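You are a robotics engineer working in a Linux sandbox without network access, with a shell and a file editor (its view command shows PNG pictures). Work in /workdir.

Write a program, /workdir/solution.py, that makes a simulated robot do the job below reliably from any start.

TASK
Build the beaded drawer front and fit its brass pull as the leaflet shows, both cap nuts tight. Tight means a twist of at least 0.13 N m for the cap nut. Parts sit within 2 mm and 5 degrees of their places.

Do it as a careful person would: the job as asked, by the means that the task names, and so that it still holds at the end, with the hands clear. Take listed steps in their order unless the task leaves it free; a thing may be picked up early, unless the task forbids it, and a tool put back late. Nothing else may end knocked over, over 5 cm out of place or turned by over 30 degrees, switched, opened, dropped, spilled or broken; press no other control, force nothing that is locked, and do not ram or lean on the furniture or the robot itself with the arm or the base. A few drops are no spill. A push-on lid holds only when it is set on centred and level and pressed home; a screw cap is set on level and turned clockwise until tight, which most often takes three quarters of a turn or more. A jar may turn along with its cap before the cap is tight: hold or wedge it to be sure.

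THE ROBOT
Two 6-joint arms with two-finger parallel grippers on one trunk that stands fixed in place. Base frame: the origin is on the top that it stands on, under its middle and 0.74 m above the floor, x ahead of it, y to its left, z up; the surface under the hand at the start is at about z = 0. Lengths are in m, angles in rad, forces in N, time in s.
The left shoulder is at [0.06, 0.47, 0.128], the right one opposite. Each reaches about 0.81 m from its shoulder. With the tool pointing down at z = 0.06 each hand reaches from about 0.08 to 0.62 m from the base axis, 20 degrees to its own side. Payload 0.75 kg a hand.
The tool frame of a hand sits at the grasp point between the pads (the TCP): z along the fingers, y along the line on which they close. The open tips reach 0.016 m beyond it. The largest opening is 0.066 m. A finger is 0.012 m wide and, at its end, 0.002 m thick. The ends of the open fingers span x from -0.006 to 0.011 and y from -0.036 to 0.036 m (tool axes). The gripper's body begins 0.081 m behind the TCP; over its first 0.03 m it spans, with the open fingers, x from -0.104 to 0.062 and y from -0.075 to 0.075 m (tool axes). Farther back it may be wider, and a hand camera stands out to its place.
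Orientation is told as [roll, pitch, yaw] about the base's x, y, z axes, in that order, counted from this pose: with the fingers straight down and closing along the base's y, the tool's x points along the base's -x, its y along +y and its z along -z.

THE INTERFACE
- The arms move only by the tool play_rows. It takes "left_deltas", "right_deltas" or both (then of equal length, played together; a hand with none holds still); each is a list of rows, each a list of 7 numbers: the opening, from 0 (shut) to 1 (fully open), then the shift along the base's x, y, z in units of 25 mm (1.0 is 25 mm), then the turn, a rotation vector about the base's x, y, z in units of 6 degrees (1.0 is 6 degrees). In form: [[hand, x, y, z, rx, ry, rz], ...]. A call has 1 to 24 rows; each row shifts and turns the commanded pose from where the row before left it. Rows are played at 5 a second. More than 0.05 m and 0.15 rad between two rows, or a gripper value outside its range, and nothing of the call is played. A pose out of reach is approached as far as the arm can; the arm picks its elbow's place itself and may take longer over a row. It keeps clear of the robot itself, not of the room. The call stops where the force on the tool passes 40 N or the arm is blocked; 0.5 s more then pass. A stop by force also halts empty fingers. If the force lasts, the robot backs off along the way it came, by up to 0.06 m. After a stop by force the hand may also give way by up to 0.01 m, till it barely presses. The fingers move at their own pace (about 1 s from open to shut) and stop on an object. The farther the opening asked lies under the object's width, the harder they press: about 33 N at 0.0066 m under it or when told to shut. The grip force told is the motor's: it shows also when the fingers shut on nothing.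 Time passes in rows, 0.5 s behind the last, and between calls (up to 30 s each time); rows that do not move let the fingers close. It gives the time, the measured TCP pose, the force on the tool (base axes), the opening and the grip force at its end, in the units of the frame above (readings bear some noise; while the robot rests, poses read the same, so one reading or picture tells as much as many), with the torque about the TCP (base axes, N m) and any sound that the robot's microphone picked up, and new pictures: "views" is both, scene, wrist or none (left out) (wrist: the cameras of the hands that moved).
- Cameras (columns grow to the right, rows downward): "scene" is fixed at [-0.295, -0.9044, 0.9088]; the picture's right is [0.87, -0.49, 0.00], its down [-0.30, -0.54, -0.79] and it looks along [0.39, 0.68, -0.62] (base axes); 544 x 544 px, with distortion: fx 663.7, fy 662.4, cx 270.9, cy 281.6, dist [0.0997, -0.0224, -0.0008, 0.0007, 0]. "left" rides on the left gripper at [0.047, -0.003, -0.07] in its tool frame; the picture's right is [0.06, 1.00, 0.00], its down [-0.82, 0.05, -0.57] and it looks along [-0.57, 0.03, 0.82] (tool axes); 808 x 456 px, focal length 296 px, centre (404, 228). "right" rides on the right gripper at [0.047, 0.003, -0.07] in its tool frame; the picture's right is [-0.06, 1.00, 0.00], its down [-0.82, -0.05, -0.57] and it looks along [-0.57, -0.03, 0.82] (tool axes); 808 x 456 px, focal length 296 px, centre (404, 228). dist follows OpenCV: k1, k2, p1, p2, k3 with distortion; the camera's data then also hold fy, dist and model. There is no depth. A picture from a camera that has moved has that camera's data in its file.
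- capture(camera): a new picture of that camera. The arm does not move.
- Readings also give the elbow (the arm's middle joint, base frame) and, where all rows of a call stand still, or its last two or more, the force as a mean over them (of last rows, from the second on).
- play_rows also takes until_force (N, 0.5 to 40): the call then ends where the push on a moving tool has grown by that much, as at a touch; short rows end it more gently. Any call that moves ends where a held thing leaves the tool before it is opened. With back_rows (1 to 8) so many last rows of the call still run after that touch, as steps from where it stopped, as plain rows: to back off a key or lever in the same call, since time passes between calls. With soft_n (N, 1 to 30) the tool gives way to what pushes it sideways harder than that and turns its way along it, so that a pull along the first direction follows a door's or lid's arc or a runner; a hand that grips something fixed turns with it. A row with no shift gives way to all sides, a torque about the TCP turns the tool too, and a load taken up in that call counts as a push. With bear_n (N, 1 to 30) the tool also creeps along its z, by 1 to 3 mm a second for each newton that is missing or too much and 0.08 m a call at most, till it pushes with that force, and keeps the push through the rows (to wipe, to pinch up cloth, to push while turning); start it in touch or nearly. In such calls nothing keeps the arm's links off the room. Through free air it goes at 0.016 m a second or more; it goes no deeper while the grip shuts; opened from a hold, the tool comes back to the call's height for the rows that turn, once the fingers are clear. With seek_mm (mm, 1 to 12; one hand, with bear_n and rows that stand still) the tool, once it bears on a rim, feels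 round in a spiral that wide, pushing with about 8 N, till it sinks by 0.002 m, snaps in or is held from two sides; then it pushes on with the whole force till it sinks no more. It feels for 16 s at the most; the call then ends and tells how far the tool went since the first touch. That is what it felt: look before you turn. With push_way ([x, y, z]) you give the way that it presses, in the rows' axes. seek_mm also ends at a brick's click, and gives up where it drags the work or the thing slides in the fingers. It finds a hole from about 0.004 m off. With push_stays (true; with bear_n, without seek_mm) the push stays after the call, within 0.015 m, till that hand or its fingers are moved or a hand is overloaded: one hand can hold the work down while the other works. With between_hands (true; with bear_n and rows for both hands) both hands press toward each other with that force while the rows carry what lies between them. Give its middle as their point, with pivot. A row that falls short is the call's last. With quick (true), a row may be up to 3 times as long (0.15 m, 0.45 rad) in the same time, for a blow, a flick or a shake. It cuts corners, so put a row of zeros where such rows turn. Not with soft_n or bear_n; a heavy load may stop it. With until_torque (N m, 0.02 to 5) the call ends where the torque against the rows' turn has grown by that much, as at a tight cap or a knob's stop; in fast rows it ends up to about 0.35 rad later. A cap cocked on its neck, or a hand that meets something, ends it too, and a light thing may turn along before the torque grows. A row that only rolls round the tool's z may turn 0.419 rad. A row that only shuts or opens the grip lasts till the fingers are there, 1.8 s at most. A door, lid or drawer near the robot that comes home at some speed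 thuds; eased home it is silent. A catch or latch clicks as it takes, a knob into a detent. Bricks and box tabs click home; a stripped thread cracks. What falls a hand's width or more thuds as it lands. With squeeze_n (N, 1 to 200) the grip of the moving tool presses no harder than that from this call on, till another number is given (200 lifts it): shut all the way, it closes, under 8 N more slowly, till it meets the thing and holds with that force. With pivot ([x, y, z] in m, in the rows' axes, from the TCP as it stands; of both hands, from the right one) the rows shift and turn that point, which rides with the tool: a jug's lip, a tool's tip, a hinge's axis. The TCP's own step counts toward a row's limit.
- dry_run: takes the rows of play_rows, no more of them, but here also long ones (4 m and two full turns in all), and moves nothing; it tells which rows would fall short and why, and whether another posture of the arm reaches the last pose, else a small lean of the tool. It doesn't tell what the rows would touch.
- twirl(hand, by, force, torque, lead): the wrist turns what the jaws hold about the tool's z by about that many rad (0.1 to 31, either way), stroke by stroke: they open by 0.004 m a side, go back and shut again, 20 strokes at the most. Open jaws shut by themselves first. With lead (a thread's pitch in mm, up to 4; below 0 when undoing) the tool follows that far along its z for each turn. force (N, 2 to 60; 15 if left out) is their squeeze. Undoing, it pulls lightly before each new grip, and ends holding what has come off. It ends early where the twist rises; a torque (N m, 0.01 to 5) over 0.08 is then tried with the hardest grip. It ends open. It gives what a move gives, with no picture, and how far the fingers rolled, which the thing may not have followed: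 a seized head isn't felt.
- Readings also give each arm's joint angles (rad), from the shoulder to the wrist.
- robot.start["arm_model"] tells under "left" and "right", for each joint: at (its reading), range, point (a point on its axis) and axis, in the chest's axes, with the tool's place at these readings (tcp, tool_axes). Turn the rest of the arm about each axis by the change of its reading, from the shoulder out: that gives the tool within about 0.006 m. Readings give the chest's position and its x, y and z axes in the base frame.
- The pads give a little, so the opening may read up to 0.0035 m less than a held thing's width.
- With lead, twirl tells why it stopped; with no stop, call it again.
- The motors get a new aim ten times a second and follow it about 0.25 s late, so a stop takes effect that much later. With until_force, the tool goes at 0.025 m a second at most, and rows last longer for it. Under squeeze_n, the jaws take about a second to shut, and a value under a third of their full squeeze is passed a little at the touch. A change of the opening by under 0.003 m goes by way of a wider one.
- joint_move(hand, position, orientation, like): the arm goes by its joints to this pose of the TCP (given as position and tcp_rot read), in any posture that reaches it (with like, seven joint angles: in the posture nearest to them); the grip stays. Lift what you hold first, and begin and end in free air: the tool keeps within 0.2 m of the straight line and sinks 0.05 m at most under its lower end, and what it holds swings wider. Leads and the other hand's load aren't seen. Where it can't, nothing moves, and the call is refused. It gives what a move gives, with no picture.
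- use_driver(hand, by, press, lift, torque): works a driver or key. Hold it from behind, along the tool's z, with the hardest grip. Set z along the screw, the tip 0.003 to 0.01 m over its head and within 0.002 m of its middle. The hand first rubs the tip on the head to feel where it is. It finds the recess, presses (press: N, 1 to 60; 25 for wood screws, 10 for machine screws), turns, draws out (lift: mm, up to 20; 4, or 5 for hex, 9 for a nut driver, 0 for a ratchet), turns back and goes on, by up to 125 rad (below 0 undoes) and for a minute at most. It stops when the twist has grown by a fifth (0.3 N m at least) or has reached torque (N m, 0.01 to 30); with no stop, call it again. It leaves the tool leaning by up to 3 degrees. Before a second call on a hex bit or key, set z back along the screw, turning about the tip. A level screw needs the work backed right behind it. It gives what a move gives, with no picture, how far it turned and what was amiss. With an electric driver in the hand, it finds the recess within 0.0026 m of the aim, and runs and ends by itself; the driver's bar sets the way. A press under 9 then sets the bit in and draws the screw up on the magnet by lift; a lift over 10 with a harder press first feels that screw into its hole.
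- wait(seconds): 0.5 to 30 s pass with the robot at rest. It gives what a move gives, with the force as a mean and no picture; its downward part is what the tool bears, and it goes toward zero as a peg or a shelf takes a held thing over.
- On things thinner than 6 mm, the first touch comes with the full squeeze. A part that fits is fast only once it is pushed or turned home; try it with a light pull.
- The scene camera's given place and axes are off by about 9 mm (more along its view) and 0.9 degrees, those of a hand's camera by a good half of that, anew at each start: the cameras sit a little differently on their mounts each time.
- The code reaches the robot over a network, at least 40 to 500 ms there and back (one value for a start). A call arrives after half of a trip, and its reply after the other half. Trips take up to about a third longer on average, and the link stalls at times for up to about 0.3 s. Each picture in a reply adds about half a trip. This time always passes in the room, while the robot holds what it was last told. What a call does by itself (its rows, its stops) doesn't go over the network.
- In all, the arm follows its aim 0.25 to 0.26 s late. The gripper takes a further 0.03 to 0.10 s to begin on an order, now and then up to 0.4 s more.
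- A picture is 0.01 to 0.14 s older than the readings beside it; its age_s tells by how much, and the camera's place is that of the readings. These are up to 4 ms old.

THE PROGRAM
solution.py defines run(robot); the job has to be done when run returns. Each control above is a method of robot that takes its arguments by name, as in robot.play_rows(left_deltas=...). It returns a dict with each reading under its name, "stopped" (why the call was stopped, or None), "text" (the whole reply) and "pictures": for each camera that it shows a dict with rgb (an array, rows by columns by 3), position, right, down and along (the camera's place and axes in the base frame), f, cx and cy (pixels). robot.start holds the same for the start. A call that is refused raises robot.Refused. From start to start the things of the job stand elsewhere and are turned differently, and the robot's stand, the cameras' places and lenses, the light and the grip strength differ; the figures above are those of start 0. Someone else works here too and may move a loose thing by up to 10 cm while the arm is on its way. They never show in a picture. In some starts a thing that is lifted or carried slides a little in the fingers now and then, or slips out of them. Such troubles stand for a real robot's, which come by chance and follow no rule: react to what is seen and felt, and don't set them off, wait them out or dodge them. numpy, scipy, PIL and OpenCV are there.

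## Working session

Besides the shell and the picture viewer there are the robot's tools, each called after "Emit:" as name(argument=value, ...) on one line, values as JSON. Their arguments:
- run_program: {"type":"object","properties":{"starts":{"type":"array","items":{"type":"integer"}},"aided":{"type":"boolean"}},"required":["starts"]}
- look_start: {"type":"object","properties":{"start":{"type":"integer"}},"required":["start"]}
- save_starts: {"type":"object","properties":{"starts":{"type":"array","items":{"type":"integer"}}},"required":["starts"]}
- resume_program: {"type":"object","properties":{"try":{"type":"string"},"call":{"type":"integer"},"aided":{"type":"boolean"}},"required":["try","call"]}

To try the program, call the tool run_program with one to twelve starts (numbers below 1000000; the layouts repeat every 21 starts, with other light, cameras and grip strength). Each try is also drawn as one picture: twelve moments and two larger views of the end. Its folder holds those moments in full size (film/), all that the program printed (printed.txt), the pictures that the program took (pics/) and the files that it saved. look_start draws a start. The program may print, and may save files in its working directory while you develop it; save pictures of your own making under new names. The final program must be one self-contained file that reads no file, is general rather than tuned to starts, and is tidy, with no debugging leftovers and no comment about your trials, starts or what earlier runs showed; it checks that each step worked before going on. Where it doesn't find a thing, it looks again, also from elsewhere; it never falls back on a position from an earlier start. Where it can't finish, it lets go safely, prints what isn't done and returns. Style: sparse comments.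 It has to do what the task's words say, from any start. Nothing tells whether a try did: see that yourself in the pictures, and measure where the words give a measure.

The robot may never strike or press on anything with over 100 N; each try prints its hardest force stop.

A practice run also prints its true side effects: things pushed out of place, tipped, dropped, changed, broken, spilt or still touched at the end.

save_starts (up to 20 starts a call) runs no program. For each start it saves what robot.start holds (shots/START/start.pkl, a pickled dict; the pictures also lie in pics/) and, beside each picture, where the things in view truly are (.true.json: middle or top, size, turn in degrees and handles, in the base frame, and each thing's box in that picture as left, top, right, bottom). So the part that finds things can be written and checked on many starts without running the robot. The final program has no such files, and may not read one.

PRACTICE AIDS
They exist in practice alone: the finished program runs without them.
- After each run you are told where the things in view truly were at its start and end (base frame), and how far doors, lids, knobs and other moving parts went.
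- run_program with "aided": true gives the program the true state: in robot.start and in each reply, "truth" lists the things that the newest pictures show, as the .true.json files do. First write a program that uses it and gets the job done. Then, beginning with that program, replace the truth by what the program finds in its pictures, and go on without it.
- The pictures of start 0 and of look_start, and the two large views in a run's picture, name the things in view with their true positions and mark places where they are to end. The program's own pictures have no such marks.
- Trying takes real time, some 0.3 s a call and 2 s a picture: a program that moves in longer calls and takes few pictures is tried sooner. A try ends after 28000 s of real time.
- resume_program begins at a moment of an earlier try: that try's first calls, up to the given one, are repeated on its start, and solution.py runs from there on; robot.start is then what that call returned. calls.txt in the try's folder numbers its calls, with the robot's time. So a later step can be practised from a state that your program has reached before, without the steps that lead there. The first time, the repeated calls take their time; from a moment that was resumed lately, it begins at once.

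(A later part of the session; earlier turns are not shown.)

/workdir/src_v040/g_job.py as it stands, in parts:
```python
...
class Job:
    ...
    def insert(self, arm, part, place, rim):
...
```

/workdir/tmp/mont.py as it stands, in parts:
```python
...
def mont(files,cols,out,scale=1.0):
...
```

Emit:
run_program(starts=[293,294,295,296,297,298,299,300,301,302,303,314], aided=false)

```text
start 293: the program ran to its end; ended at 2580 s after 954 calls; force stops 1, the hardest at 40 N; side effects: none; picture: runs/040_start293/film.png
truly, at the start (base frame, m): drawer front middle [0.335, -0.025, 0.031], turned -13.0 degrees; short frame piece middle [0.255, 0.245, 0.013], turned -90.0 degrees; long frame piece middle [0.395, 0.245, 0.013], turned -90.0 degrees; long bead middle [0.468, -0.355, 0.017], turned -90.0 degrees; short bead middle [0.388, -0.295, 0.017], turned -90.0 degrees; pull foot middle [0.622, -0.333, 0.01], turned 152.0 degrees; short frame piece middle [0.146, 0.26, 0.007], turned 85.0 degrees; long frame piece middle [0.465, 0.245, 0.013], turned -90.0 degrees; long bead middle [0.428, -0.355, 0.017], turned -90.0 degrees; short bead middle [0.388, -0.415, 0.017], turned -90.0 degrees; pull foot middle [0.181, -0.367, 0.01], turned 174.0 degrees; pull bar middle [0.33, -0.355, 0.017], turned -90.0 degrees; cap nut middle [0.262, -0.383, 0.013], turned -90.0 degrees; cap nut middle [0.262, -0.443, 0.013], turned -90.0 degrees; bead board middle [0.36, -0.355, 0.007], turned -90.0 degrees; frame board middle [0.36, 0.245, 0.005], turned -90.0 degrees
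truly, at the end (base frame, m): drawer front middle [0.325, -0.038, 0.031], turned -13.0 degrees; short frame piece middle [0.198, -0.008, 0.019], turned -103.0 degrees; long frame piece middle [0.309, -0.106, 0.019], turned 167.0 degrees; long bead middle [0.314, -0.082, 0.023], turned -13.0 degrees; short bead middle [0.222, -0.015, 0.023], turned -103.0 degrees; pull foot middle [0.372, -0.049, 0.036], turned -103.0 degrees; short frame piece middle [0.452, -0.067, 0.019], turned 77.0 degrees; long frame piece middle [0.341, 0.03, 0.019], turned -13.0 degrees; long bead middle [0.335, 0.006, 0.023], turned -13.0 degrees; short bead middle [0.428, -0.062, 0.023], turned 77.0 degrees; pull foot middle [0.278, -0.027, 0.036], turned -13.0 degrees; pull bar middle [0.324, -0.038, 0.05], turned -13.0 degrees; cap nut middle [0.278, -0.027, 0.061], turned 72.0 degrees; cap nut middle [0.372, -0.049, 0.061], turned 25.0 degrees; fingertip towel middle [0.28, 0.51, 0.023]; blue pyjama top middle [0.324, -0.6, 0.029]
Trying again: the grip missed the foot.
Trying again: the grip missed the foot.
Trying again: the grip missed the foot.
Trying again: the grip missed the foot.
Trying again: stopped in row 4 (right hand): the force on the tool passed its limit at 40 N (the readings are from after the stop); the commanded pose is now the measured one.
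Trying again: the grip missed the foot.
Trying again: the grip missed the foot.
Trying again: the grip missed the foot.
Trying again: the grip missed the foot.
Trying again: the grip missed the foot.
Trying again: the grip missed the foot.
Cap nut: the wrist holds 0.17 N m at rest.
Cap nut: the wrist holds 0.15 N m at rest.
Done.

start 294: the program ran to its end; ended at 1164 s after 517 calls; force stops 0; side effects: none; picture: runs/040_start294/film.png
truly, at the start (base frame, m): drawer front middle [0.33, 0.045, 0.031], turned -90.0 degrees; short frame piece middle [0.292, 0.355, 0.013], turned 124.0 degrees; long frame piece middle [0.395, 0.345, 0.013], turned -90.0 degrees; long bead middle [0.451, -0.253, 0.017], turned -86.0 degrees; short bead middle [0.367, -0.198, 0.017], turned -86.0 degrees; short frame piece middle [0.126, 0.236, 0.007], turned 98.0 degrees; long frame piece middle [0.465, 0.345, 0.013], turned -90.0 degrees; long bead middle [0.411, -0.255, 0.017], turned -86.0 degrees; short bead middle [0.375, -0.318, 0.017], turned -86.0 degrees; pull foot middle [0.456, -0.01, 0.01], turned -74.0 degrees; pull bar middle [0.313, -0.262, 0.017], turned -86.0 degrees; cap nut middle [0.247, -0.295, 0.013], turned -86.0 degrees; cap nut middle [0.251, -0.354, 0.013], turned -86.0 degrees; drawer front leaflet middle [0.623, -0.05, 0.133], turned -87.0 degrees; bead board middle [0.343, -0.26, 0.007], turned -86.0 degrees; frame board middle [0.36, 0.345, 0.005], turned -90.0 degrees
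truly, at the end (base frame, m): drawer front middle [0.322, 0.054, 0.031], turned -92.0 degrees; short frame piece middle [0.325, 0.184, 0.019], turned 178.0 degrees; long frame piece middle [0.392, 0.051, 0.019], turned 88.0 degrees; long bead middle [0.277, 0.055, 0.023], turned -92.0 degrees; short bead middle [0.319, -0.052, 0.023], turned -2.0 degrees; pull foot middle [0.323, 0.101, 0.036], turned 178.0 degrees; short frame piece middle [0.318, -0.076, 0.019], turned -2.0 degrees; long frame piece middle [0.251, 0.056, 0.019], turned -92.0 degrees; long bead middle [0.367, 0.053, 0.023], turned 88.0 degrees; short bead middle [0.325, 0.159, 0.023], turned -2.0 degrees; pull foot middle [0.321, 0.006, 0.036], turned -92.0 degrees; pull bar middle [0.321, 0.054, 0.05], turned 88.0 degrees; cap nut middle [0.32, 0.006, 0.061], turned 9.0 degrees; cap nut middle [0.323, 0.102, 0.061], turned -139.0 degrees; blue pyjama top middle [0.324, -0.5, 0.029]; fingertip towel middle [0.28, 0.61, 0.023]
Cap nut: the wrist holds 0.26 N m at rest.
Cap nut: the wrist holds 0.19 N m at rest.
Done.

start 295: the program ran to its end; ended at 1081 s after 517 calls; force stops 0; side effects: none; picture: runs/040_start295/film.png
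truly, at the start (base frame, m): drawer front middle [0.347, -0.041, 0.031], turned -178.0 degrees; short frame piece middle [0.251, 0.258, 0.013], turned -88.0 degrees; long frame piece middle [0.391, 0.263, 0.013], turned -88.0 degrees; long bead middle [0.454, -0.374, 0.017], turned -93.0 degrees; short bead middle [0.378, -0.309, 0.017], turned -93.0 degrees; pull foot middle [0.253, -0.173, 0.01], turned -52.0 degrees; short frame piece middle [0.073, 0.225, 0.007], turned -117.0 degrees; long frame piece middle [0.461, 0.266, 0.013], turned -88.0 degrees; long bead middle [0.414, -0.371, 0.017], turned -93.0 degrees; short bead middle [0.37, -0.429, 0.017], turned -93.0 degrees; pull foot middle [0.448, -0.192, 0.01], turned -72.0 degrees; pull bar middle [0.316, -0.366, 0.017], turned -93.0 degrees; cap nut middle [0.26, -0.405, 0.013], turned -117.0 degrees; cap nut middle [0.243, -0.449, 0.013], turned -93.0 degrees; fingertip towel middle [0.454, 0.479, 0.019]; bead board middle [0.346, -0.367, 0.007], turned -93.0 degrees
truly, at the end (base frame, m): drawer front middle [0.335, -0.056, 0.031], turned -180.0 degrees; short frame piece middle [0.205, -0.056, 0.019], turned -90.0 degrees; long frame piece middle [0.335, -0.125, 0.019], turned 0.0 degrees; long bead middle [0.335, -0.1, 0.023], turned 0.0 degrees; short bead middle [0.23, -0.055, 0.023], turned -90.0 degrees; pull foot middle [0.383, -0.056, 0.036], turned -180.0 degrees; short frame piece middle [0.465, -0.055, 0.019], turned 90.0 degrees; long frame piece middle [0.335, 0.015, 0.019], turned 0.0 degrees; long bead middle [0.334, -0.01, 0.023], turned 0.0 degrees; short bead middle [0.44, -0.056, 0.023], turned 90.0 degrees; pull foot middle [0.287, -0.056, 0.036], turned -180.0 degrees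; pull bar middle [0.335, -0.056, 0.05], turned 0.0 degrees; cap nut middle [0.287, -0.056, 0.061], turned -14.0 degrees; cap nut middle [0.383, -0.055, 0.061], turned 77.0 degrees; fingertip towel middle [0.28, 0.51, 0.023]; blue pyjama top middle [0.324, -0.6, 0.029]
Trying again: the foot is not where it was.
Cap nut: the wrist holds 0.17 N m at rest.
Cap nut: the wrist holds 0.22 N m at rest.
Done.

start 296: the program ran to its end; ended at 1247 s after 561 calls; force stops 0; side effects: none; picture: runs/040_start296/film.png
truly, at the start (base frame, m): drawer front middle [0.335, 0.141, 0.031], turned -88.0 degrees; short frame piece middle [0.232, 0.455, 0.013], turned -95.0 degrees; long frame piece middle [0.372, 0.443, 0.013], turned -95.0 degrees; long bead middle [0.468, -0.155, 0.017], turned -90.0 degrees; short bead middle [0.388, -0.095, 0.017], turned -90.0 degrees; pull foot middle [0.199, 0.183, 0.01], turned -112.0 degrees; short frame piece middle [0.302, 0.449, 0.013], turned -95.0 degrees; long frame piece middle [0.442, 0.437, 0.013], turned -95.0 degrees; long bead middle [0.428, -0.155, 0.017], turned -90.0 degrees; short bead middle [0.388, -0.215, 0.017], turned -90.0 degrees; pull bar middle [0.33, -0.155, 0.017], turned -90.0 degrees; cap nut middle [0.278, -0.197, 0.013], turned -128.0 degrees; cap nut middle [0.29, -0.24, 0.013], turned -26.0 degrees; bead board middle [0.36, -0.155, 0.007], turned -90.0 degrees; frame board middle [0.337, 0.446, 0.005], turned -95.0 degrees; drawer front leaflet middle [0.646, 0.108, 0.133], turned -93.0 degrees
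truly, at the end (base frame, m): drawer front middle [0.333, 0.146, 0.031], turned -89.0 degrees; short frame piece middle [0.335, 0.016, 0.019], turned -179.0 degrees; long frame piece middle [0.403, 0.148, 0.019], turned 91.0 degrees; long bead middle [0.378, 0.147, 0.023], turned -89.0 degrees; short bead middle [0.331, 0.252, 0.023], turned -179.0 degrees; pull foot middle [0.332, 0.195, 0.036], turned -179.0 degrees; short frame piece middle [0.331, 0.276, 0.019], turned 1.0 degrees; long frame piece middle [0.263, 0.145, 0.019], turned -89.0 degrees; long bead middle [0.288, 0.145, 0.023], turned -89.0 degrees; short bead middle [0.333, 0.041, 0.023], turned 1.0 degrees; pull foot middle [0.334, 0.098, 0.036], turned 91.0 degrees; pull bar middle [0.333, 0.146, 0.05], turned 91.0 degrees; cap nut middle [0.332, 0.194, 0.061], turned 152.0 degrees; cap nut middle [0.334, 0.098, 0.061], turned -103.0 degrees; blue pyjama top middle [0.324, -0.4, 0.029]; frame board middle [0.337, 0.446, 0.005], turned -95.0 degrees
Trying again: the long bead does not sit right.
Cap nut: the wrist holds 0.16 N m at rest.
Cap nut: the wrist holds 0.20 N m at rest.
Done.

start 297: the program ran to its end; ended at 1183 s after 545 calls; force stops 0; side effects: none; picture: runs/040_start297/film.png
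truly, at the start (base frame, m): drawer front middle [0.358, 0.089, 0.031], turned -91.0 degrees; short frame piece middle [0.26, 0.41, 0.013], turned -90.0 degrees; long frame piece middle [0.4, 0.409, 0.013], turned -90.0 degrees; long bead middle [0.462, -0.216, 0.017], turned -91.0 degrees; short bead middle [0.383, -0.154, 0.017], turned -91.0 degrees; pull foot middle [0.166, -0.083, 0.01], turned -11.0 degrees; short frame piece middle [0.33, 0.41, 0.013], turned -90.0 degrees; long frame piece middle [0.47, 0.409, 0.013], turned -90.0 degrees; long bead middle [0.422, -0.215, 0.017], turned -91.0 degrees; short bead middle [0.381, -0.274, 0.017], turned -91.0 degrees; pull foot middle [0.22, 0.049, 0.01], turned 73.0 degrees; pull bar middle [0.324, -0.213, 0.017], turned -91.0 degrees; cap nut middle [0.256, -0.239, 0.013], turned -91.0 degrees; cap nut middle [0.254, -0.299, 0.013], turned -91.0 degrees; bead board middle [0.354, -0.214, 0.007], turned -91.0 degrees; frame board middle [0.365, 0.41, 0.005], turned -90.0 degrees
truly, at the end (base frame, m): drawer front middle [0.35, 0.11, 0.031], turned -92.0 degrees; short frame piece middle [0.346, -0.02, 0.019], turned 178.0 degrees; long frame piece middle [0.421, 0.108, 0.019], turned 88.0 degrees; long bead middle [0.396, 0.109, 0.023], turned -91.0 degrees; short bead middle [0.353, 0.215, 0.023], turned -2.0 degrees; pull foot middle [0.349, 0.063, 0.036], turned -2.0 degrees; short frame piece middle [0.354, 0.24, 0.019], turned -2.0 degrees; long frame piece middle [0.28, 0.112, 0.019], turned -92.0 degrees; long bead middle [0.305, 0.111, 0.023], turned 88.0 degrees; short bead middle [0.347, 0.005, 0.023], turned -1.0 degrees; pull foot middle [0.352, 0.158, 0.036], turned -91.0 degrees; pull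 bar middle [0.351, 0.111, 0.05], turned 88.0 degrees; cap nut middle [0.352, 0.158, 0.061], turned 87.0 degrees; cap nut middle [0.349, 0.062, 0.061], turned -154.0 degrees; blue pyjama top middle [0.324, -0.45, 0.029]; frame board middle [0.365, 0.41, 0.005], turned -90.0 degrees
Trying again: the long bead does not sit right.
Cap nut: the wrist holds 0.17 N m at rest.
Cap nut: the wrist holds 0.22 N m at rest.
Done.

start 298: the program ran to its end; ended at 1100 s after 542 calls; force stops 0; side effects: none; picture: runs/040_start298/film.png
truly, at the start (base frame, m): drawer front middle [0.333, -0.01, 0.031], turned -90.0 degrees; short frame piece middle [0.253, 0.296, 0.013], turned -90.0 degrees; long frame piece middle [0.393, 0.295, 0.013], turned -90.0 degrees; long bead middle [0.445, -0.304, 0.017], turned -87.0 degrees; short bead middle [0.362, -0.249, 0.017], turned -87.0 degrees; pull foot middle [0.337, -0.409, 0.016], turned -7.0 degrees; short frame piece middle [0.124, 0.279, 0.007], turned 91.0 degrees; long frame piece middle [0.463, 0.295, 0.013], turned -90.0 degrees; long bead middle [0.405, -0.307, 0.017], turned -87.0 degrees; short bead middle [0.369, -0.369, 0.017], turned -87.0 degrees; pull foot middle [0.486, -0.075, 0.01], turned -89.0 degrees; pull bar middle [0.307, -0.312, 0.017], turned -87.0 degrees; cap nut middle [0.241, -0.344, 0.013], turned -87.0 degrees; cap nut middle [0.245, -0.416, 0.013], turned -176.0 degrees; fingertip towel middle [0.454, 0.529, 0.019]; bead board middle [0.337, -0.31, 0.007], turned -87.0 degrees
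truly, at the end (base frame, m): drawer front middle [0.321, -0.026, 0.031], turned -90.0 degrees; short frame piece middle [0.321, 0.105, 0.019], turned 0.0 degrees; long frame piece middle [0.391, -0.026, 0.019], turned 90.0 degrees; long bead middle [0.275, -0.025, 0.023], turned -90.0 degrees; short bead middle [0.319, -0.131, 0.023], turned 0.0 degrees; pull foot middle [0.32, -0.073, 0.036], turned 180.0 degrees; short frame piece middle [0.321, -0.156, 0.019], turned -180.0 degrees; long frame piece middle [0.251, -0.026, 0.019], turned 90.0 degrees; long bead middle [0.366, -0.025, 0.023], turned 90.0 degrees; short bead middle [0.321, 0.08, 0.023], turned 0.0 degrees; pull foot middle [0.321, 0.022, 0.036], turned 0.0 degrees; pull bar middle [0.321, -0.026, 0.05], turned 90.0 degrees; cap nut middle [0.321, -0.074, 0.061], turned 24.0 degrees; cap nut middle [0.321, 0.022, 0.061], turned 17.0 degrees; blue pyjama top middle [0.324, -0.55, 0.029]; fingertip towel middle [0.28, 0.56, 0.023]
Trying again: the short bead does not sit right.
Cap nut: the wrist holds 0.15 N m at rest.
Trying again: the grip missed the cap nut.
Cap nut: the wrist holds 0.15 N m at rest.
Done.

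start 299: the program ran to its end; ended at 1115 s after 547 calls; force stops 0; side effects: none; picture: runs/040_start299/film.png
truly, at the start (base frame, m): drawer front middle [0.33, -0.005, 0.031], turned -90.0 degrees; short frame piece middle [0.109, 0.29, 0.007], turned -80.0 degrees; long frame piece middle [0.381, 0.308, 0.013], turned -86.0 degrees; long bead middle [0.468, -0.305, 0.017], turned -90.0 degrees; short bead middle [0.388, -0.245, 0.017], turned -90.0 degrees; pull foot middle [0.455, -0.051, 0.01], turned 40.0 degrees; short frame piece middle [0.245, 0.314, 0.013], turned 88.0 degrees; long frame piece middle [0.45, 0.313, 0.013], turned -86.0 degrees; long bead middle [0.428, -0.305, 0.017], turned -90.0 degrees; short bead middle [0.388, -0.365, 0.017], turned -90.0 degrees; pull foot middle [0.092, -0.265, 0.01], turned 91.0 degrees; pull bar middle [0.33, -0.305, 0.017], turned -90.0 degrees; cap nut middle [0.262, -0.333, 0.013], turned -90.0 degrees; cap nut middle [0.249, -0.384, 0.013], turned -30.0 degrees; bead board middle [0.36, -0.305, 0.007], turned -90.0 degrees; drawer front leaflet middle [0.632, -0.065, 0.133], turned -92.0 degrees
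truly, at the end (base frame, m): drawer front middle [0.326, 0.001, 0.031], turned -89.0 degrees; short frame piece middle [0.327, -0.129, 0.019], turned 1.0 degrees; long frame piece middle [0.396, 0.001, 0.019], turned 91.0 degrees; long bead middle [0.28, -0.001, 0.023], turned 91.0 degrees; short bead middle [0.326, -0.105, 0.023], turned -179.0 degrees; pull foot middle [0.327, -0.047, 0.036], turned 90.0 degrees; short frame piece middle [0.325, 0.131, 0.019], turned -180.0 degrees; long frame piece middle [0.256, 0.0, 0.019], turned -89.0 degrees; long bead middle [0.37, 0.0, 0.023], turned 90.0 degrees; short bead middle [0.324, 0.106, 0.023], turned 0.0 degrees; pull foot middle [0.325, 0.048, 0.036], turned -90.0 degrees; pull bar middle [0.326, 0.001, 0.05], turned 90.0 degrees; cap nut middle [0.326, -0.047, 0.061], turned 46.0 degrees; cap nut middle [0.325, 0.049, 0.061], turned -163.0 degrees; blue pyjama top middle [0.324, -0.55, 0.029]; fingertip towel middle [0.28, 0.56, 0.023]
Trying again: stopped in row 2 (right hand): the held thing left the tool; the commanded pose is now the measured one.
Cap nut: the wrist holds 0.25 N m at rest.
Cap nut: the wrist holds 0.23 N m at rest.
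Done.

start 300: the program ran to its end; ended at 3306 s after 1147 calls; force stops 1, the hardest at 40 N; side effects: none; picture: runs/040_start300/film.png
truly, at the start (base frame, m): drawer front middle [0.337, -0.052, 0.031], turned -86.0 degrees; short frame piece middle [0.139, 0.237, 0.007], turned 77.0 degrees; long frame piece middle [0.395, 0.245, 0.013], turned -90.0 degrees; long bead middle [0.449, -0.365, 0.017], turned -89.0 degrees; short bead middle [0.367, -0.307, 0.017], turned -89.0 degrees; pull foot middle [0.168, -0.096, 0.01], turned 77.0 degrees; short frame piece middle [0.325, 0.245, 0.013], turned -90.0 degrees; long frame piece middle [0.465, 0.245, 0.013], turned -90.0 degrees; long bead middle [0.409, -0.366, 0.017], turned -89.0 degrees; short bead middle [0.37, -0.427, 0.017], turned -89.0 degrees; pull foot middle [0.175, 0.022, 0.01], turned -155.0 degrees; pull bar middle [0.311, -0.368, 0.017], turned -89.0 degrees; cap nut middle [0.243, -0.398, 0.013], turned -89.0 degrees; cap nut middle [0.245, -0.458, 0.013], turned -89.0 degrees; bead board middle [0.341, -0.368, 0.007], turned -89.0 degrees; blue pyjama top middle [0.324, -0.6, 0.029]
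truly, at the end (base frame, m): drawer front middle [0.345, -0.032, 0.031], turned -87.0 degrees; short frame piece middle [0.352, -0.162, 0.019], turned -177.0 degrees; long frame piece middle [0.415, -0.028, 0.019], turned -87.0 degrees; long bead middle [0.389, -0.03, 0.023], turned 93.0 degrees; short bead middle [0.35, -0.137, 0.023], turned -177.0 degrees; pull foot middle [0.168, -0.096, 0.01], turned 77.0 degrees; short frame piece middle [0.338, 0.098, 0.019], turned -177.0 degrees; long frame piece middle [0.275, -0.036, 0.019], turned -87.0 degrees; long bead middle [0.401, -0.367, 0.012], turned -89.0 degrees; short bead middle [0.387, -0.425, 0.016], turned -89.0 degrees; pull foot middle [0.175, 0.022, 0.01], turned -155.0 degrees; pull bar middle [0.326, -0.368, 0.017], turned -96.0 degrees; cap nut middle [0.255, -0.397, 0.013], turned -89.0 degrees; cap nut middle [0.255, -0.457, 0.013], turned -89.0 degrees; fingertip towel middle [0.28, 0.51, 0.023]; blue pyjama top middle [0.324, -0.6, 0.029]
Trying again: the long frame piece is not where it was.
Trying again: stopped in row 3 (right hand): the held thing left the tool; the commanded pose is now the measured one.
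Trying again: the grip missed the long bead.
Trying again: the grip missed the long bead.
Trying again: the long bead is not where it was.
Trying again: the grip missed the long bead.
Trying again: the long bead is not where it was.
Trying again: the long bead is not where it was.
Trying again: the grip missed the long bead.
Trying again: stopped in row 11 (right hand): the force on the tool passed its limit at 40 N (the readings are from after the stop); the commanded pose is now the measured one.
Trying again: the long bead is not where it was.
Trying again: the long bead and its place are not both in sight.
Trying again: the long bead does not go in.
Trying again: the short bead is not where it was.
Trying again: the short bead is not where it was.
Trying again: the short bead is not where it was.
Trying again: stopped in row 1 (right hand): the arm was blocked (arm near the robot's body); the commanded pose is now the measured one.
Trying again: the short bead is not where it was.
Trying again: the grip missed the short bead.
Trying again: the grip missed the short bead.
Trying again: the short bead is not where it was.
Trying again: the grip missed the short bead.
Trying again: the short bead is not where it was.
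Trying again: the grip missed the short bead.
Trying again: the grip missed the short bead.
Trying again: the grip missed the short bead.
Trying again: the grip missed the short bead.
Not done: 1 x short bead not fitted; 2 x foot not fitted; 1 x pull bar not fitted; 2 x cap nut not fitted; the last look at the work.

start 301: the program ran to its end; ended at 1390 s after 599 calls; force stops 0; side effects: none; picture: runs/040_start301/film.png
truly, at the start (base frame, m): drawer front middle [0.33, 0.095, 0.031], turned -90.0 degrees; short frame piece middle [0.243, 0.414, 0.013], turned -93.0 degrees; long frame piece middle [0.383, 0.406, 0.013], turned -93.0 degrees; long bead middle [0.469, -0.206, 0.017], turned -88.0 degrees; short bead middle [0.386, -0.149, 0.017], turned -88.0 degrees; pull foot middle [0.464, 0.108, 0.01], turned -174.0 degrees; short frame piece middle [0.313, 0.41, 0.013], turned -93.0 degrees; long frame piece middle [0.453, 0.403, 0.013], turned -93.0 degrees; long bead middle [0.429, -0.208, 0.017], turned -88.0 degrees; short bead middle [0.391, -0.269, 0.017], turned -88.0 degrees; pull foot middle [0.185, 0.12, 0.01], turned 60.0 degrees; pull bar middle [0.331, -0.211, 0.017], turned -88.0 degrees; cap nut middle [0.264, -0.242, 0.013], turned -88.0 degrees; cap nut middle [0.254, -0.3, 0.013], turned 47.0 degrees; bead board middle [0.361, -0.21, 0.007], turned -88.0 degrees; drawer front leaflet middle [0.627, 0.117, 0.133], turned -92.0 degrees
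truly, at the end (base frame, m): drawer front middle [0.32, 0.111, 0.031], turned -91.0 degrees; short frame piece middle [0.318, -0.019, 0.019], turned 179.0 degrees; long frame piece middle [0.39, 0.11, 0.019], turned 89.0 degrees; long bead middle [0.365, 0.111, 0.023], turned -91.0 degrees; short bead middle [0.319, 0.006, 0.023], turned 179.0 degrees; pull foot middle [0.319, 0.063, 0.036], turned -91.0 degrees; short frame piece middle [0.321, 0.241, 0.019], turned -1.0 degrees; long frame piece middle [0.249, 0.112, 0.019], turned -91.0 degrees; long bead middle [0.274, 0.111, 0.023], turned 89.0 degrees; short bead middle [0.321, 0.216, 0.023], turned -1.0 degrees; pull foot middle [0.32, 0.158, 0.036], turned 0.0 degrees; pull bar middle [0.319, 0.111, 0.05], turned 89.0 degrees; cap nut middle [0.32, 0.159, 0.061], turned -170.0 degrees; cap nut middle [0.319, 0.063, 0.061], turned -122.0 degrees; blue pyjama top middle [0.324, -0.45, 0.029]; frame board middle [0.348, 0.408, 0.005], turned -93.0 degrees
Trying again: the long bead does not go in.
Cap nut: the wrist holds 0.27 N m at rest.
Cap nut: the wrist holds 0.22 N m at rest.
Done.

start 302: the program ran to its end; ended at 1274 s after 588 calls; force stops 0; side effects: none; picture: runs/040_start302/film.png
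truly, at the start (base frame, m): drawer front middle [0.356, 0.052, 0.031], turned -91.0 degrees; short frame piece middle [0.255, 0.345, 0.013], turned -90.0 degrees; long frame piece middle [0.059, 0.215, 0.007], turned 38.0 degrees; long bead middle [0.459, -0.264, 0.017], turned -90.0 degrees; short bead middle [0.378, -0.205, 0.017], turned -90.0 degrees; pull foot middle [0.195, 0.182, 0.01], turned 149.0 degrees; short frame piece middle [0.363, 0.358, 0.013], turned 89.0 degrees; long frame piece middle [0.465, 0.345, 0.013], turned -90.0 degrees; long bead middle [0.419, -0.264, 0.017], turned -90.0 degrees; short bead middle [0.379, -0.325, 0.017], turned -90.0 degrees; pull foot middle [0.489, -0.112, 0.01], turned 124.0 degrees; pull bar middle [0.321, -0.265, 0.017], turned -90.0 degrees; cap nut middle [0.253, -0.293, 0.013], turned -90.0 degrees; cap nut middle [0.253, -0.353, 0.013], turned -90.0 degrees; bead board middle [0.351, -0.265, 0.007], turned -90.0 degrees; drawer front leaflet middle [0.647, 0.126, 0.133], turned -88.0 degrees
truly, at the end (base frame, m): drawer front middle [0.35, 0.048, 0.031], turned -92.0 degrees; short frame piece middle [0.345, -0.082, 0.019], turned 178.0 degrees; long frame piece middle [0.42, 0.046, 0.019], turned -92.0 degrees; long bead middle [0.304, 0.049, 0.023], turned -92.0 degrees; short bead middle [0.345, -0.057, 0.023], turned -2.0 degrees; pull foot middle [0.351, 0.095, 0.036], turned -1.0 degrees; short frame piece middle [0.354, 0.178, 0.019], turned 178.0 degrees; long frame piece middle [0.28, 0.05, 0.019], turned -92.0 degrees; long bead middle [0.395, 0.046, 0.023], turned 88.0 degrees; short bead middle [0.352, 0.153, 0.023], turned -2.0 degrees; pull foot middle [0.348, 0.0, 0.036], turned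 178.0 degrees; pull bar middle [0.349, 0.048, 0.05], turned 88.0 degrees; cap nut middle [0.351, 0.096, 0.061], turned 89.0 degrees; cap nut middle [0.348, 0.0, 0.061], turned -8.0 degrees; blue pyjama top middle [0.324, -0.5, 0.029]; fingertip towel middle [0.28, 0.61, 0.023]
Trying again: stopped in row 5 (left hand): the held thing left the tool; the commanded pose is now the measured one.
Trying again: the cap nut is not where it was.
Trying again: stopped in row 1 (right hand): the held thing left the tool; the commanded pose is now the measured one.
Cap nut: the wrist holds 0.17 N m at rest.
Cap nut: the wrist holds 0.13 N m at rest.
Done.

start 303: the program ran to its end; ended at 1041 s after 510 calls; force stops 0; side effects: none; picture: runs/040_start303/film.png
truly, at the start (base frame, m): drawer front middle [0.33, 0.145, 0.031], turned -90.0 degrees; short frame piece middle [0.246, 0.446, 0.013], turned -91.0 degrees; long frame piece middle [0.386, 0.443, 0.013], turned -91.0 degrees; long bead middle [0.468, -0.155, 0.017], turned -90.0 degrees; short bead middle [0.388, -0.095, 0.017], turned -90.0 degrees; pull foot middle [0.202, -0.047, 0.01], turned 89.0 degrees; short frame piece middle [0.316, 0.444, 0.013], turned -91.0 degrees; long frame piece middle [0.456, 0.441, 0.013], turned -91.0 degrees; long bead middle [0.428, -0.155, 0.017], turned -90.0 degrees; short bead middle [0.388, -0.215, 0.017], turned -90.0 degrees; pull foot middle [0.093, -0.108, 0.01], turned -170.0 degrees; pull bar middle [0.33, -0.155, 0.017], turned -90.0 degrees; cap nut middle [0.262, -0.183, 0.013], turned -90.0 degrees; cap nut middle [0.262, -0.243, 0.013], turned -90.0 degrees; bead board middle [0.36, -0.155, 0.007], turned -90.0 degrees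; drawer front leaflet middle [0.628, 0.018, 0.133], turned -89.0 degrees
truly, at the end (base frame, m): drawer front middle [0.326, 0.163, 0.031], turned -90.0 degrees; short frame piece middle [0.325, 0.033, 0.019], turned 179.0 degrees; long frame piece middle [0.256, 0.164, 0.019], turned -91.0 degrees; long bead middle [0.371, 0.163, 0.023], turned -91.0 degrees; short bead middle [0.326, 0.268, 0.023], turned 180.0 degrees; pull foot middle [0.327, 0.211, 0.036], turned -91.0 degrees; short frame piece middle [0.327, 0.293, 0.019], turned 0.0 degrees; long frame piece middle [0.396, 0.162, 0.019], turned -91.0 degrees; long bead middle [0.281, 0.164, 0.023], turned -91.0 degrees; short bead middle [0.324, 0.058, 0.023], turned 0.0 degrees; pull foot middle [0.325, 0.115, 0.036], turned -91.0 degrees; pull bar middle [0.326, 0.163, 0.05], turned 89.0 degrees; cap nut middle [0.326, 0.211, 0.061], turned 28.0 degrees; cap nut middle [0.325, 0.115, 0.061], turned 173.0 degrees; blue pyjama top middle [0.324, -0.4, 0.029]; frame board middle [0.351, 0.444, 0.005], turned -91.0 degrees
Cap nut: the wrist holds 0.22 N m at rest.
Cap nut: the wrist holds 0.17 N m at rest.
Done.

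start 314: the program ran to its end; ended at 1503 s after 604 calls; force stops 0; side effects: none; picture: runs/040_start314/film.png
truly, at the start (base frame, m): drawer front middle [0.335, -0.025, 0.031], turned -13.0 degrees; short frame piece middle [0.255, 0.245, 0.013], turned -90.0 degrees; long frame piece middle [0.395, 0.245, 0.013], turned -90.0 degrees; long bead middle [0.468, -0.355, 0.017], turned -90.0 degrees; short bead middle [0.388, -0.295, 0.017], turned -90.0 degrees; pull foot middle [0.622, -0.333, 0.01], turned 152.0 degrees; short frame piece middle [0.146, 0.26, 0.007], turned 85.0 degrees; long frame piece middle [0.465, 0.245, 0.013], turned -90.0 degrees; long bead middle [0.428, -0.355, 0.017], turned -90.0 degrees; short bead middle [0.388, -0.415, 0.017], turned -90.0 degrees; pull foot middle [0.181, -0.367, 0.01], turned 174.0 degrees; pull bar middle [0.33, -0.355, 0.017], turned -90.0 degrees; cap nut middle [0.262, -0.383, 0.013], turned -90.0 degrees; cap nut middle [0.262, -0.443, 0.013], turned -90.0 degrees; bead board middle [0.36, -0.355, 0.007], turned -90.0 degrees; frame board middle [0.36, 0.245, 0.005], turned -90.0 degrees
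truly, at the end (base frame, m): drawer front middle [0.325, -0.038, 0.031], turned -14.0 degrees; short frame piece middle [0.199, -0.007, 0.019], turned -104.0 degrees; long frame piece middle [0.308, -0.106, 0.019], turned 166.0 degrees; long bead middle [0.315, -0.082, 0.023], turned -14.0 degrees; short bead middle [0.427, -0.064, 0.023], turned 77.0 degrees; pull foot middle [0.278, -0.027, 0.036], turned 76.0 degrees; short frame piece middle [0.452, -0.069, 0.019], turned 76.0 degrees; long frame piece middle [0.342, 0.03, 0.019], turned -14.0 degrees; long bead middle [0.335, 0.006, 0.023], turned -14.0 degrees; short bead middle [0.223, -0.012, 0.023], turned -104.0 degrees; pull foot middle [0.371, -0.049, 0.036], turned -104.0 degrees; pull bar middle [0.326, -0.039, 0.05], turned -14.0 degrees; cap nut middle [0.278, -0.027, 0.061], turned 48.0 degrees; cap nut middle [0.372, -0.05, 0.061], turned 42.0 degrees; fingertip towel middle [0.28, 0.51, 0.023]; blue pyjama top middle [0.324, -0.6, 0.029]
Trying again: the grip missed the foot.
Trying again: the grip missed the foot.
Cap nut: the wrist holds 0.27 N m at rest.
Cap nut: the wrist holds 0.25 N m at rest.
Done.
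```

```bash
cd /workdir; cat tmp/chk37.py | cut -c1-260 | tail -22; ls runs/040_start300; wc -l runs/040_start300/calls.txt; ls runs/040_start300/pics | wc -l; cat runs/040_start300/printed.txt | head -50
```

```text
276:"D 355 108 31 -90;S 355 -22 19 180;L 426 108 19 90;B 401 108 23 -90;b 355 214 23 0;F 355 60 36 0;S 356 238 19 0;L 285 109 19 -90;B 311 107 23 90;b 356 3 23 0;F 356 156 36 180;P 355 109 50 89;N 356 156 61 70;N 355 60 61 100",
277:"D 317 -26 31 -91;S 320 104 19 -2;L 387 -28 19 89;B 271 -26 23 -91;b 315 -131 23 -1;F 316 -74 36 178;S 313 -156 19 -1;L 246 -24 19 89;B 362 -27 23 89;b 318 79 23 -1;F 318 22 36 -2;P 317 -26 50 88;N 315 -74 61 16;N 318 22 61 15",
278:"D 318 -24 31 -90;S 318 -155 19 0;L 388 -24 19 90;B 272 -25 23 90;b 317 -130 23 -180;F 318 -72 36 90;S 317 106 19 -180;L 248 -25 19 -90;B 363 -25 23 90;b 317 81 23 0;P 318 -24 50 90;N 318 -72 61 50;N 318 24 61 133",
281:"D 347 46 31 -92;S 342 -84 19 178;L 417 43 19 -92;B 302 49 23 -92;b 343 -59 23 -2;F 349 95 36 -2;S 352 176 19 178;L 277 49 19 -92;B 392 45 23 88;b 350 151 23 -2;F 346 -1 36 178;P 348 47 50 88;N 349 94 61 83;N 345 -2 61 -6",
286:"D 302 65 31 17;S 426 103 19 107;L 323 -2 19 -163;B 314 22 23 17;b 201 36 23 -73;F 256 51 36 17;S 178 27 19 -73;L 282 132 19 17;B 289 108 23 17;b 403 95 23 107;F 348 79 36 17;P 302 65 50 17;N 256 51 61 15;N 348 79 61 -62",
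288:"D 288 142 31 -162;S 164 102 19 -72;L 266 209 19 18;B 302 99 23 -162;b 388 175 23 108;F 333 158 36 109;S 411 183 19 -72;L 309 76 19 -162;B 274 185 23 18;b 188 110 23 108;F 241 127 36 18;P 288 142 50 18;N 333 157 61 103;N 242 127 61 88",
289:"D 332 45 31 -93;S 326 -86 19 177;L 402 41 19 87;B 287 47 23 87;b 327 -60 23 -3;F 335 92 36 177;S 338 175 19 177;L 262 48 19 -93;B 378 43 23 87;b 337 149 23 -2;F 330 -4 36 -3;P 332 44 50 87;N 330 -3 61 -137;N 334 92 61 104",
290:"D 274 90 31 -95;S 284 220 19 176;L 204 96 19 -95;B 229 95 23 85;b 282 195 23 176;F 279 138 36 -4;S 264 -39 19 175;L 344 85 19 -95;B 319 88 23 86;b 266 -14 23 -4;F 271 42 36 -95;P 274 91 50 85;N 270 42 61 -26;N 278 138 61 -111",
291:"D 327 180 31 22;S 207 130 19 -68;L 300 245 19 22;B 344 138 23 -158;b 425 219 23 -68;F 283 161 36 -68;S 448 230 19 -68;L 354 115 19 -158;B 311 222 23 -158;b 230 141 23 112;F 371 198 36 -68;P 328 180 50 -158;N 372 198 61 -69;N 283 161 61 96"}
G=dict(D=(0,0,31,0,180),S=(130,0,19,90,180),L=(0,70,19,0,180),B=(0,45,23,0,180),b=(105,0,23,90,180),F=(48,0,36,0,90),P=(0,0,50,0,180),N=(48,0,61,0,1e-9))
for s,t in D.items():
    R=[(r.split()[0],np.array(r.split()[1:],float)) for r in t.split(';')]; d=R[0][1]
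    def errs(p,kinds=None):
        c,n=np.cos(np.radians(p[2])),np.sin(np.radians(p[2])); out=[]
        for k,v in R:
            if kinds and k not in kinds: continue
            x,y=(v[:2]-p[:2])@[[c,-n],[n,c]]; g=G[k]
            out.append((x-np.sign(x)*g[0],y-np.sign(y)*g[1],v[2]-g[2],(v[3]-p[2]-g[3]+g[4]/2)%g[4]-g[4]/2))
        return np.array(out)
    p0=d[[0,1,3]]; p=least_squares(lambda p:errs(p,'DSLN')[:,:2].ravel(),p0,bounds=(p0-.5,p0+.5)).x
    e=errs(p); n=np.linalg.norm(e[:,:3],axis=1); raw=np.linalg.norm(errs(p0)[:,:3],axis=1)
    print(s,len(R)-1,'parts; worst %.1f mm (%s), as rounded %.1f; worst turn %.1f deg; z %.0f'%(n.max(),R[n.argmax()][0],raw.max(),abs(e[:,3]).max(),abs(e[:,2]).max()))
calls.txt
film
film.png
pics
printed.txt
solution.py
1147 runs/040_start300/calls.txt
912
Trying again: the long frame piece is not where it was.
Trying again: stopped in row 3 (right hand): the held thing left the tool; the commanded pose is now the measured one.
Trying again: the grip missed the long bead.
Trying again: the grip missed the long bead.
Trying again: the long bead is not where it was.
Trying again: the grip missed the long bead.
Trying again: the long bead is not where it was.
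Trying again: the long bead is not where it was.
Trying again: the grip missed the long bead.
Trying again: stopped in row 11 (right hand): the force on the tool passed its limit at 40 N (the readings are from after the stop); the commanded pose is now the measured one.
Trying again: the long bead is not where it was.
Trying again: the long bead and its place are not both in sight.
Trying again: the long bead does not go in.
Trying again: the short bead is not where it was.
Trying again: the short bead is not where it was.
Trying again: the short bead is not where it was.
Trying again: stopped in row 1 (right hand): the arm was blocked (arm near the robot's body); the commanded pose is now the measured one.
Trying again: the short bead is not where it was.
Trying again: the grip missed the short bead.
Trying again: the grip missed the short bead.
Trying again: the short bead is not where it was.
Trying again: the grip missed the short bead.
Trying again: the short bead is not where it was.
Trying again: the grip missed the short bead.
Trying again: the grip missed the short bead.
Trying again: the grip missed the short bead.
Trying again: the grip missed the short bead.
Not done: 1 x short bead not fitted; 2 x foot not fitted; 1 x pull bar not fitted; 2 x cap nut not fitted; the last look at the work.
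```

View /workdir/runs/040_start300/film.png

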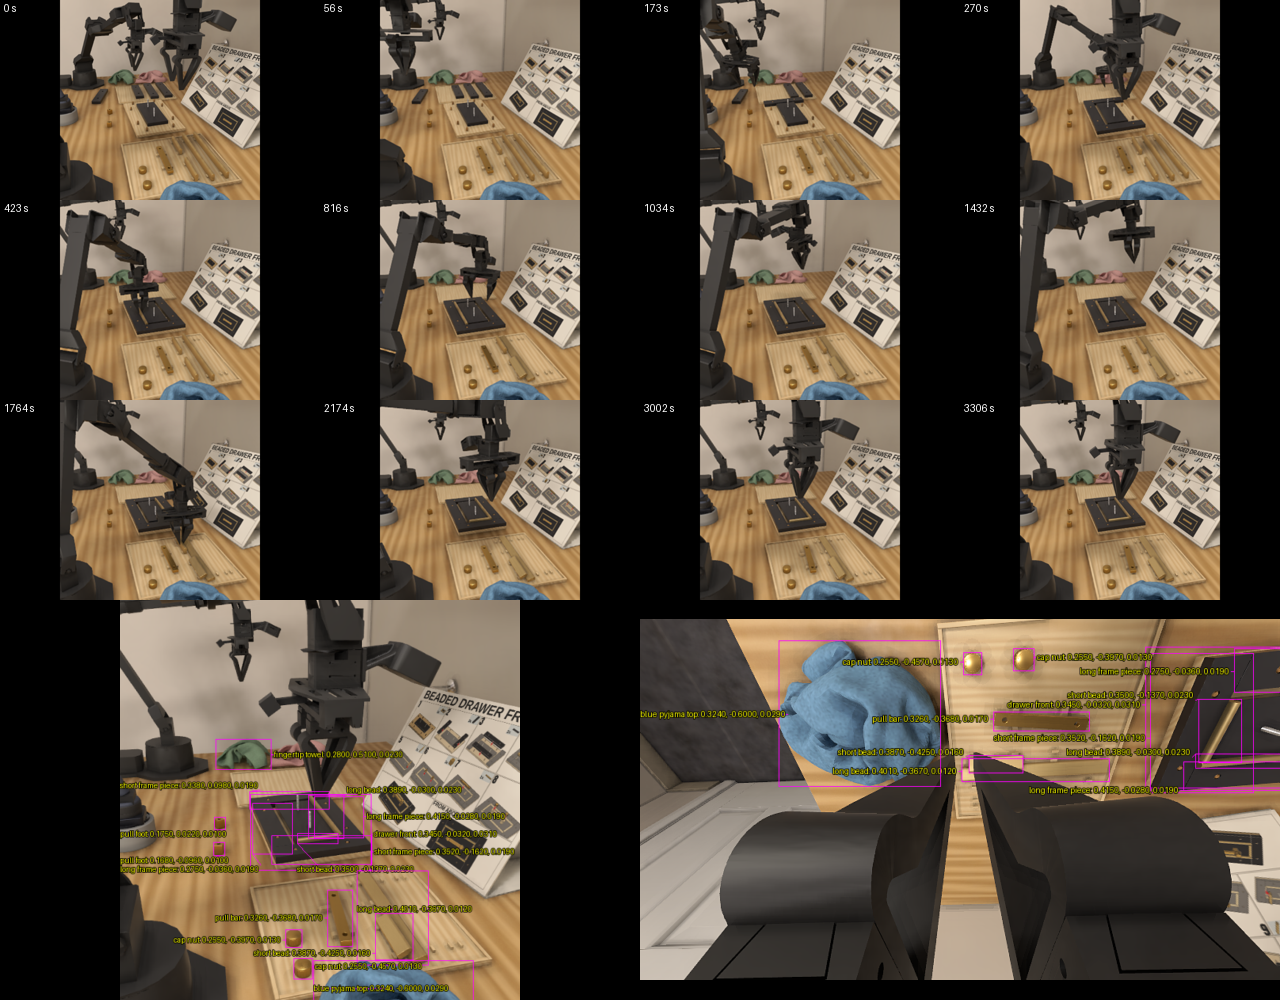

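```bash
cd /workdir; cat tmp/mont.py; cat tmp/m37.py | head -30; ls runs/040_start300/pics | grep png | tr '\n' ' ' | cut -c1-2500; echo; grep -v play_rows runs/040_start300/calls.txt | head -80 | tr '\n' ';'; echo; grep -v play_rows runs/040_start314/calls.txt | tr '\n' ';'; echo;  ls runs/040_start314/pics | grep png | tr '\n' ' '; grep -n -i 'trouble\|pick foot' runs/034_start272/notes.txt
```

```text
import cv2,numpy as np,sys
def mont(files,cols,out,scale=1.0):
    ims=[cv2.imread(f) if isinstance(f,str) else f for f in files]
    ims=[cv2.resize(i,None,fx=scale,fy=scale,interpolation=cv2.INTER_AREA if scale<1 else cv2.INTER_CUBIC) for i in ims]
    h=max(i.shape[0] for i in ims);w=max(i.shape[1] for i in ims)
    rows=(len(ims)+cols-1)//cols
    M=np.zeros((rows*h,cols*w,3),np.uint8)
    for k,i in enumerate(ims):
        M[k//cols*h:k//cols*h+i.shape[0],k%cols*w:k%cols*w+i.shape[1]]=i
    cv2.imwrite(out,M)
if __name__=='__main__':
    mont(sys.argv[4:],int(sys.argv[2]),sys.argv[1],float(sys.argv[3]))
exec(open('/workdir/dev/off.py').read())
from PIL import Image
END={273:(324,45,-92),276:(355,108,-90),277:(317,-26,-91),278:(318,-24,-90),281:(347,46,-92),286:(302,65,17),288:(288,142,-162),289:(332,45,-93),290:(274,90,-95),291:(327,180,22)}
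parts=[(SHAPES[k],flat(x*MM,y*MM,z*MM,np.radians(yaw))) for k,pl,z,yaw,_ in STEPS for x,y in pl]
def build(ps):
    s=SHAPES[FRONT]
    for p in ps: s=s.joined(*p)
    return s
full=build(parts)
for S in map(int,sys.argv[1:]):
    x,y,yaw=END[S]; fs=sorted(glob.glob('runs/037_start%d/pics/*.png'%S),key=lambda p:int(p.split('/')[-1].split('_')[0]))[-int(9):]
    res={k:[] for k in range(8)}
    for f in fs:
        p=json.load(open(f[:-4]+'.json')); p['rgb']=np.array(Image.open(f).convert('RGB')); v=View(p); v.pose=camera_pose(p)
        dark=cv2.morphologyEx(np.uint8(v.features[...,1]<-99),cv2.MORPH_OPEN,np.ones((3,3)))
        T=inv(v.pose)@flat(x*MM,y*MM,0,np.radians(yaw)); A=adjoint(inv(T))
        fit=v.best_fit(full,T,A@spread(8,8,8,50,50,50)@A.T+spread(2,2,1,5,5,10),[],30)
        if fit.support<.5 or fit.seen<80: continue
        T=T@expand(fit.step); fit=v.best_fit(full,T,spread(1,1,1,5,5,5),[],3); T=T@expand(fit.step)
        for k in (6,7):
            sh,U=parts[k]; rest=build([q for j,q in enumerate(parts) if j!=k])
            g=v.best_fit(sh,T@U,spread(2,.6,.2,20,2,6),[(rest,T)],5)
            if g.good and g.support>.7:
                sd=1e3/np.sqrt(g.information[0,0]+1); res[k].append((g.step[0]*1e3,g.step[1]*1e3,sd))
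    for k in (6,7): print(S,'bead at x=%d'%(parts[k][1][0,3]*1e3),np.array(res[k]).round(1).tolist())
000_left.png 000_right.png 000_scene.png 003_left.png 005_left.png 006_left.png 008_left.png 011_left.png 014_left.png 015_left.png 017_left.png 018_left.png 020_left.png 023_right.png 024_right.png 026_right.png 027_right.png 031_right.png 034_right.png 035_right.png 037_right.png 038_right.png 040_right.png 043_left.png 044_left.png 052_left.png 053_left.png 055_left.png 065_left.png 071_right.png 072_right.png 083_right.png 084_right.png 085_right.png 091_right.png 096_left.png 098_left.png 1000_left.png 1001_left.png 1002_left.png 1004_right.png 1005_right.png 1006_right.png 1007_right.png 1009_right.png 1011_right.png 1012_right.png 1013_right.png 1014_right.png 1015_right.png 1019_right.png 1033_left.png 1034_left.png 1035_left.png 1036_left.png 1038_left.png 1040_left.png 1041_left.png 1042_left.png 1043_left.png 1044_left.png 1046_right.png 1047_right.png 1048_right.png 1049_right.png 1051_right.png 1053_right.png 1054_right.png 1055_right.png 1056_right.png 1057_right.png 1060_left.png 1062_left.png 1065_left.png 1067_left.png 1068_left.png 1083_left.png 1085_left.png 1087_left.png 108_left.png 1090_left.png 1092_left.png 1094_left.png 1096_left.png 1097_left.png 109_left.png 110_left.png 1115_left.png 1116_left.png 1117_left.png 1118_left.png 1120_left.png 1122_left.png 1123_left.png 1124_left.png 1125_left.png 1126_left.png 1129_right.png 1130_right.png 1131_right.png 1132_right.png 1134_right.png 1136_right.png 1137_right.png 1138_right.png 1139_right.png 1140_right.png 1143_left.png 1145_left.png 1147_left.png 1149_left.png 1150_left.png 1167_left.png 1168_left.png 1169_left.png 1170_left.png 1172_left.png 1174_left.png 1175_left.png 1177_left.png 1178_left.png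 1179_left.png 1181_right.png 1182_right.png 1183_right.png 1184_right.png 1186_right.png 1188_right.png 1189_right.png 118_left.png 1190_right.png 1191_right.png 1192_right.png 1195_left.png 1197_left.png 1199_left.png 119_left.png 1201_left.png 1202_left.png 120_left.png 133_left.png 135_left.png 138_left.png 141_left.png 144_left.png 146_left.png 150_left.png 151_left.png 158_left.png 159_left.png 161_left.png 170_left.png 176_right.png 177_right.png 184_right.png 185_right.png 186_right.png 192_right.png 195_right.png 198_right.png 199_right.png 201_right.png 202_right.png 219_right.png 222_right.png 224_right.png 227_right.png 230_right.png 232_right.png 233_right.png 234_right.png 253_right.png 255_right.png 258_right.png 261_right.png 263_right.png 265_right.png 267_right.png 268_

1 3.2 s joint_move;2 4.3 s joint_move;98 276.1 s joint_move;102 280.1 s joint_move;175 448.7 s joint_move;180 454.2 s joint_move;206 528.1 s joint_move;211 534.0 s joint_move;237 602.3 s joint_move;242 608.2 s joint_move;282 774.2 s joint_move;287 779.8 s joint_move;312 844.0 s joint_move;317 850.4 s joint_move;356 1013.2 s joint_move;361 1018.7 s joint_move;381 1085.4 s joint_move;386 1091.3 s joint_move;429 1255.8 s joint_move;434 1261.5 s joint_move;455 1327.4 s joint_move;460 1333.4 s joint_move;465 1340.2 s joint_move;470 1345.7 s joint_move;521 1533.7 s joint_move;523 1535.5 s joint_move;571 1626.5 s joint_move;575 1631.0 s joint_move;647 1802.1 s joint_move;651 1806.0 s joint_move;683 1934.5 s dry_run;684 1934.6 s dry_run;691 1954.2 s joint_move;696 1959.8 s joint_move;756 2070.0 s joint_move;761 2074.8 s joint_move;783 2152.6 s joint_move;788 2158.7 s joint_move;814 2229.4 s joint_move;819 2235.2 s joint_move;843 2305.0 s joint_move;848 2310.9 s joint_move;879 2436.6 s joint_move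;884 2442.1 s joint_move;915 2543.1 s joint_move;920 2549.5 s joint_move;947 2664.2 s dry_run;954 2683.6 s joint_move;959 2689.0 s joint_move;1007 2870.7 s joint_move;1011 2874.6 s joint_move;1038 2945.6 s joint_move;1042 2949.5 s joint_move;1090 3123.1 s joint_move;1094 3127.0 s joint_move;1141 3295.6 s joint_move;1145 3299.5 s joint_move;
1 3.3 s joint_move;2 4.7 s joint_move;267 651.5 s joint_move;272 658.2 s joint_move;347 902.8 s joint_move;352 909.3 s joint_move;385 1058.6 s dry_run;510 1300.4 s joint_move;594 1461.8 s joint_move;
000_left.png 000_right.png 000_scene.png 003_left.png 005_left.png 006_left.png 008_left.png 011_left.png 014_left.png 015_left.png 017_left.png 018_left.png 020_left.png 023_right.png 024_right.png 026_right.png 027_right.png 031_right.png 034_right.png 035_right.png 037_right.png 038_right.png 040_right.png 043_left.png 044_left.png 055_left.png 056_left.png 058_left.png 065_left.png 066_left.png 076_left.png 077_left.png 089_left.png 090_left.png 091_left.png 101_left.png 102_left.png 111_left.png 116_right.png 117_right.png 123_right.png 125_right.png 126_right.png 134_right.png 139_left.png 140_left.png 154_left.png 155_left.png 156_left.png 165_left.png 168_left.png 169_left.png 180_left.png 181_left.png 182_left.png 193_left.png 196_right.png 198_right.png 205_right.png 206_right.png 207_right.png 215_right.png 217_right.png 220_right.png 221_right.png 223_right.png 230_right.png 231_right.png 232_right.png 243_right.png 245_right.png 248_right.png 249_right.png 250_right.png 253_right.png 254_right.png 264_right.png 266_right.png 267_right.png 272_right.png 274_right.png 275_right.png 284_right.png 285_right.png 286_right.png 296_right.png 297_right.png 298_right.png 317_right.png 319_right.png 321_right.png 324_right.png 327_right.png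 329_right.png 332_right.png 333_right.png 342_right.png 343_right.png 344_right.png 354_right.png 358_left.png 359_left.png 360_left.png 361_left.png 363_left.png 365_left.png 366_left.png 367_left.png 368_left.png 369_left.png 372_right.png 373_right.png 374_right.png 375_right.png 377_right.png 379_right.png 380_right.png 381_right.png 382_right.png 384_right.png 385_right.png 386_right.png 402_left.png 403_left.png 405_left.png 406_left.png 408_left.png 410_left.png 411_left.png 412_left.png 413_left.png 414_left.png 416_right.png 417_right.png 419_right.png 420_right.png 422_right.png 424_right.png 425_right.png 426_right.png 427_right.png 428_right.png 431_right.png 433_right.png 435_right.png 438_right.png 439_right.png 448_right.png 449_right.png 450_right.png 461_right.png 462_right.png 463_right.png 471_right.png 472_right.png 473_right.png 483_right.png 485_right.png 487_right.png 497_right.png 498_right.png 499_right.png 505_right.png 507_right.png 514_right.png 521_right.png 528_right.png 533_right.png 540_right.png 547_right.png 554_right.png 559_right.png 564_right.png 568_right.png 569_right.png 579_right.png 580_right.png 581_right.png 586_right.png 589_right.png 596_right.png 600_right.png 607_right.png 612_right.png 619_right.png 628_right.png 636_right.png 643_right.png 650_right.png 654_right.png 655_right.png 657_right.png 659_right.png 123:244 pick foot right cost 0.5 [ 619.2 -338.3    1.9] tilt -10 x 0 
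136:271 pick foot right cost 2.0 [ 180.2 -369.7    1.9] tilt -30 x 0 
```

```bash
cd /workdir; cat > tmp/mm.py <<'E'
import sys,glob,cv2
sys.path.insert(0,'/workdir/tmp')
from mont import mont
run,a,b,cols,sc,out=sys.argv[1],int(sys.argv[2]),int(sys.argv[3]),int(sys.argv[4]),float(sys.argv[5]),sys.argv[6]
fs=sorted(glob.glob('/workdir/runs/%s/pics/*.png'%run),key=lambda p:int(p.split('/')[-1].split('_')[0]))
ims=[]
for f in fs:
    n=int(f.split('/')[-1].split('_')[0])
    if a<=n<=b:
        i=cv2.imread(f); cv2.putText(i,f.split('/')[-1][:-4],(10,440),0,1.3,(0,255,0),3); ims.append(i)
mont(ims,cols,out,sc); print(len(ims))
E
python tmp/mm.py 040_start300 176 300 5 .48 tmp/a.png; python tmp/mm.py 040_start314 284 354 4 .55 tmp/b.png
```

```text
37
18
```

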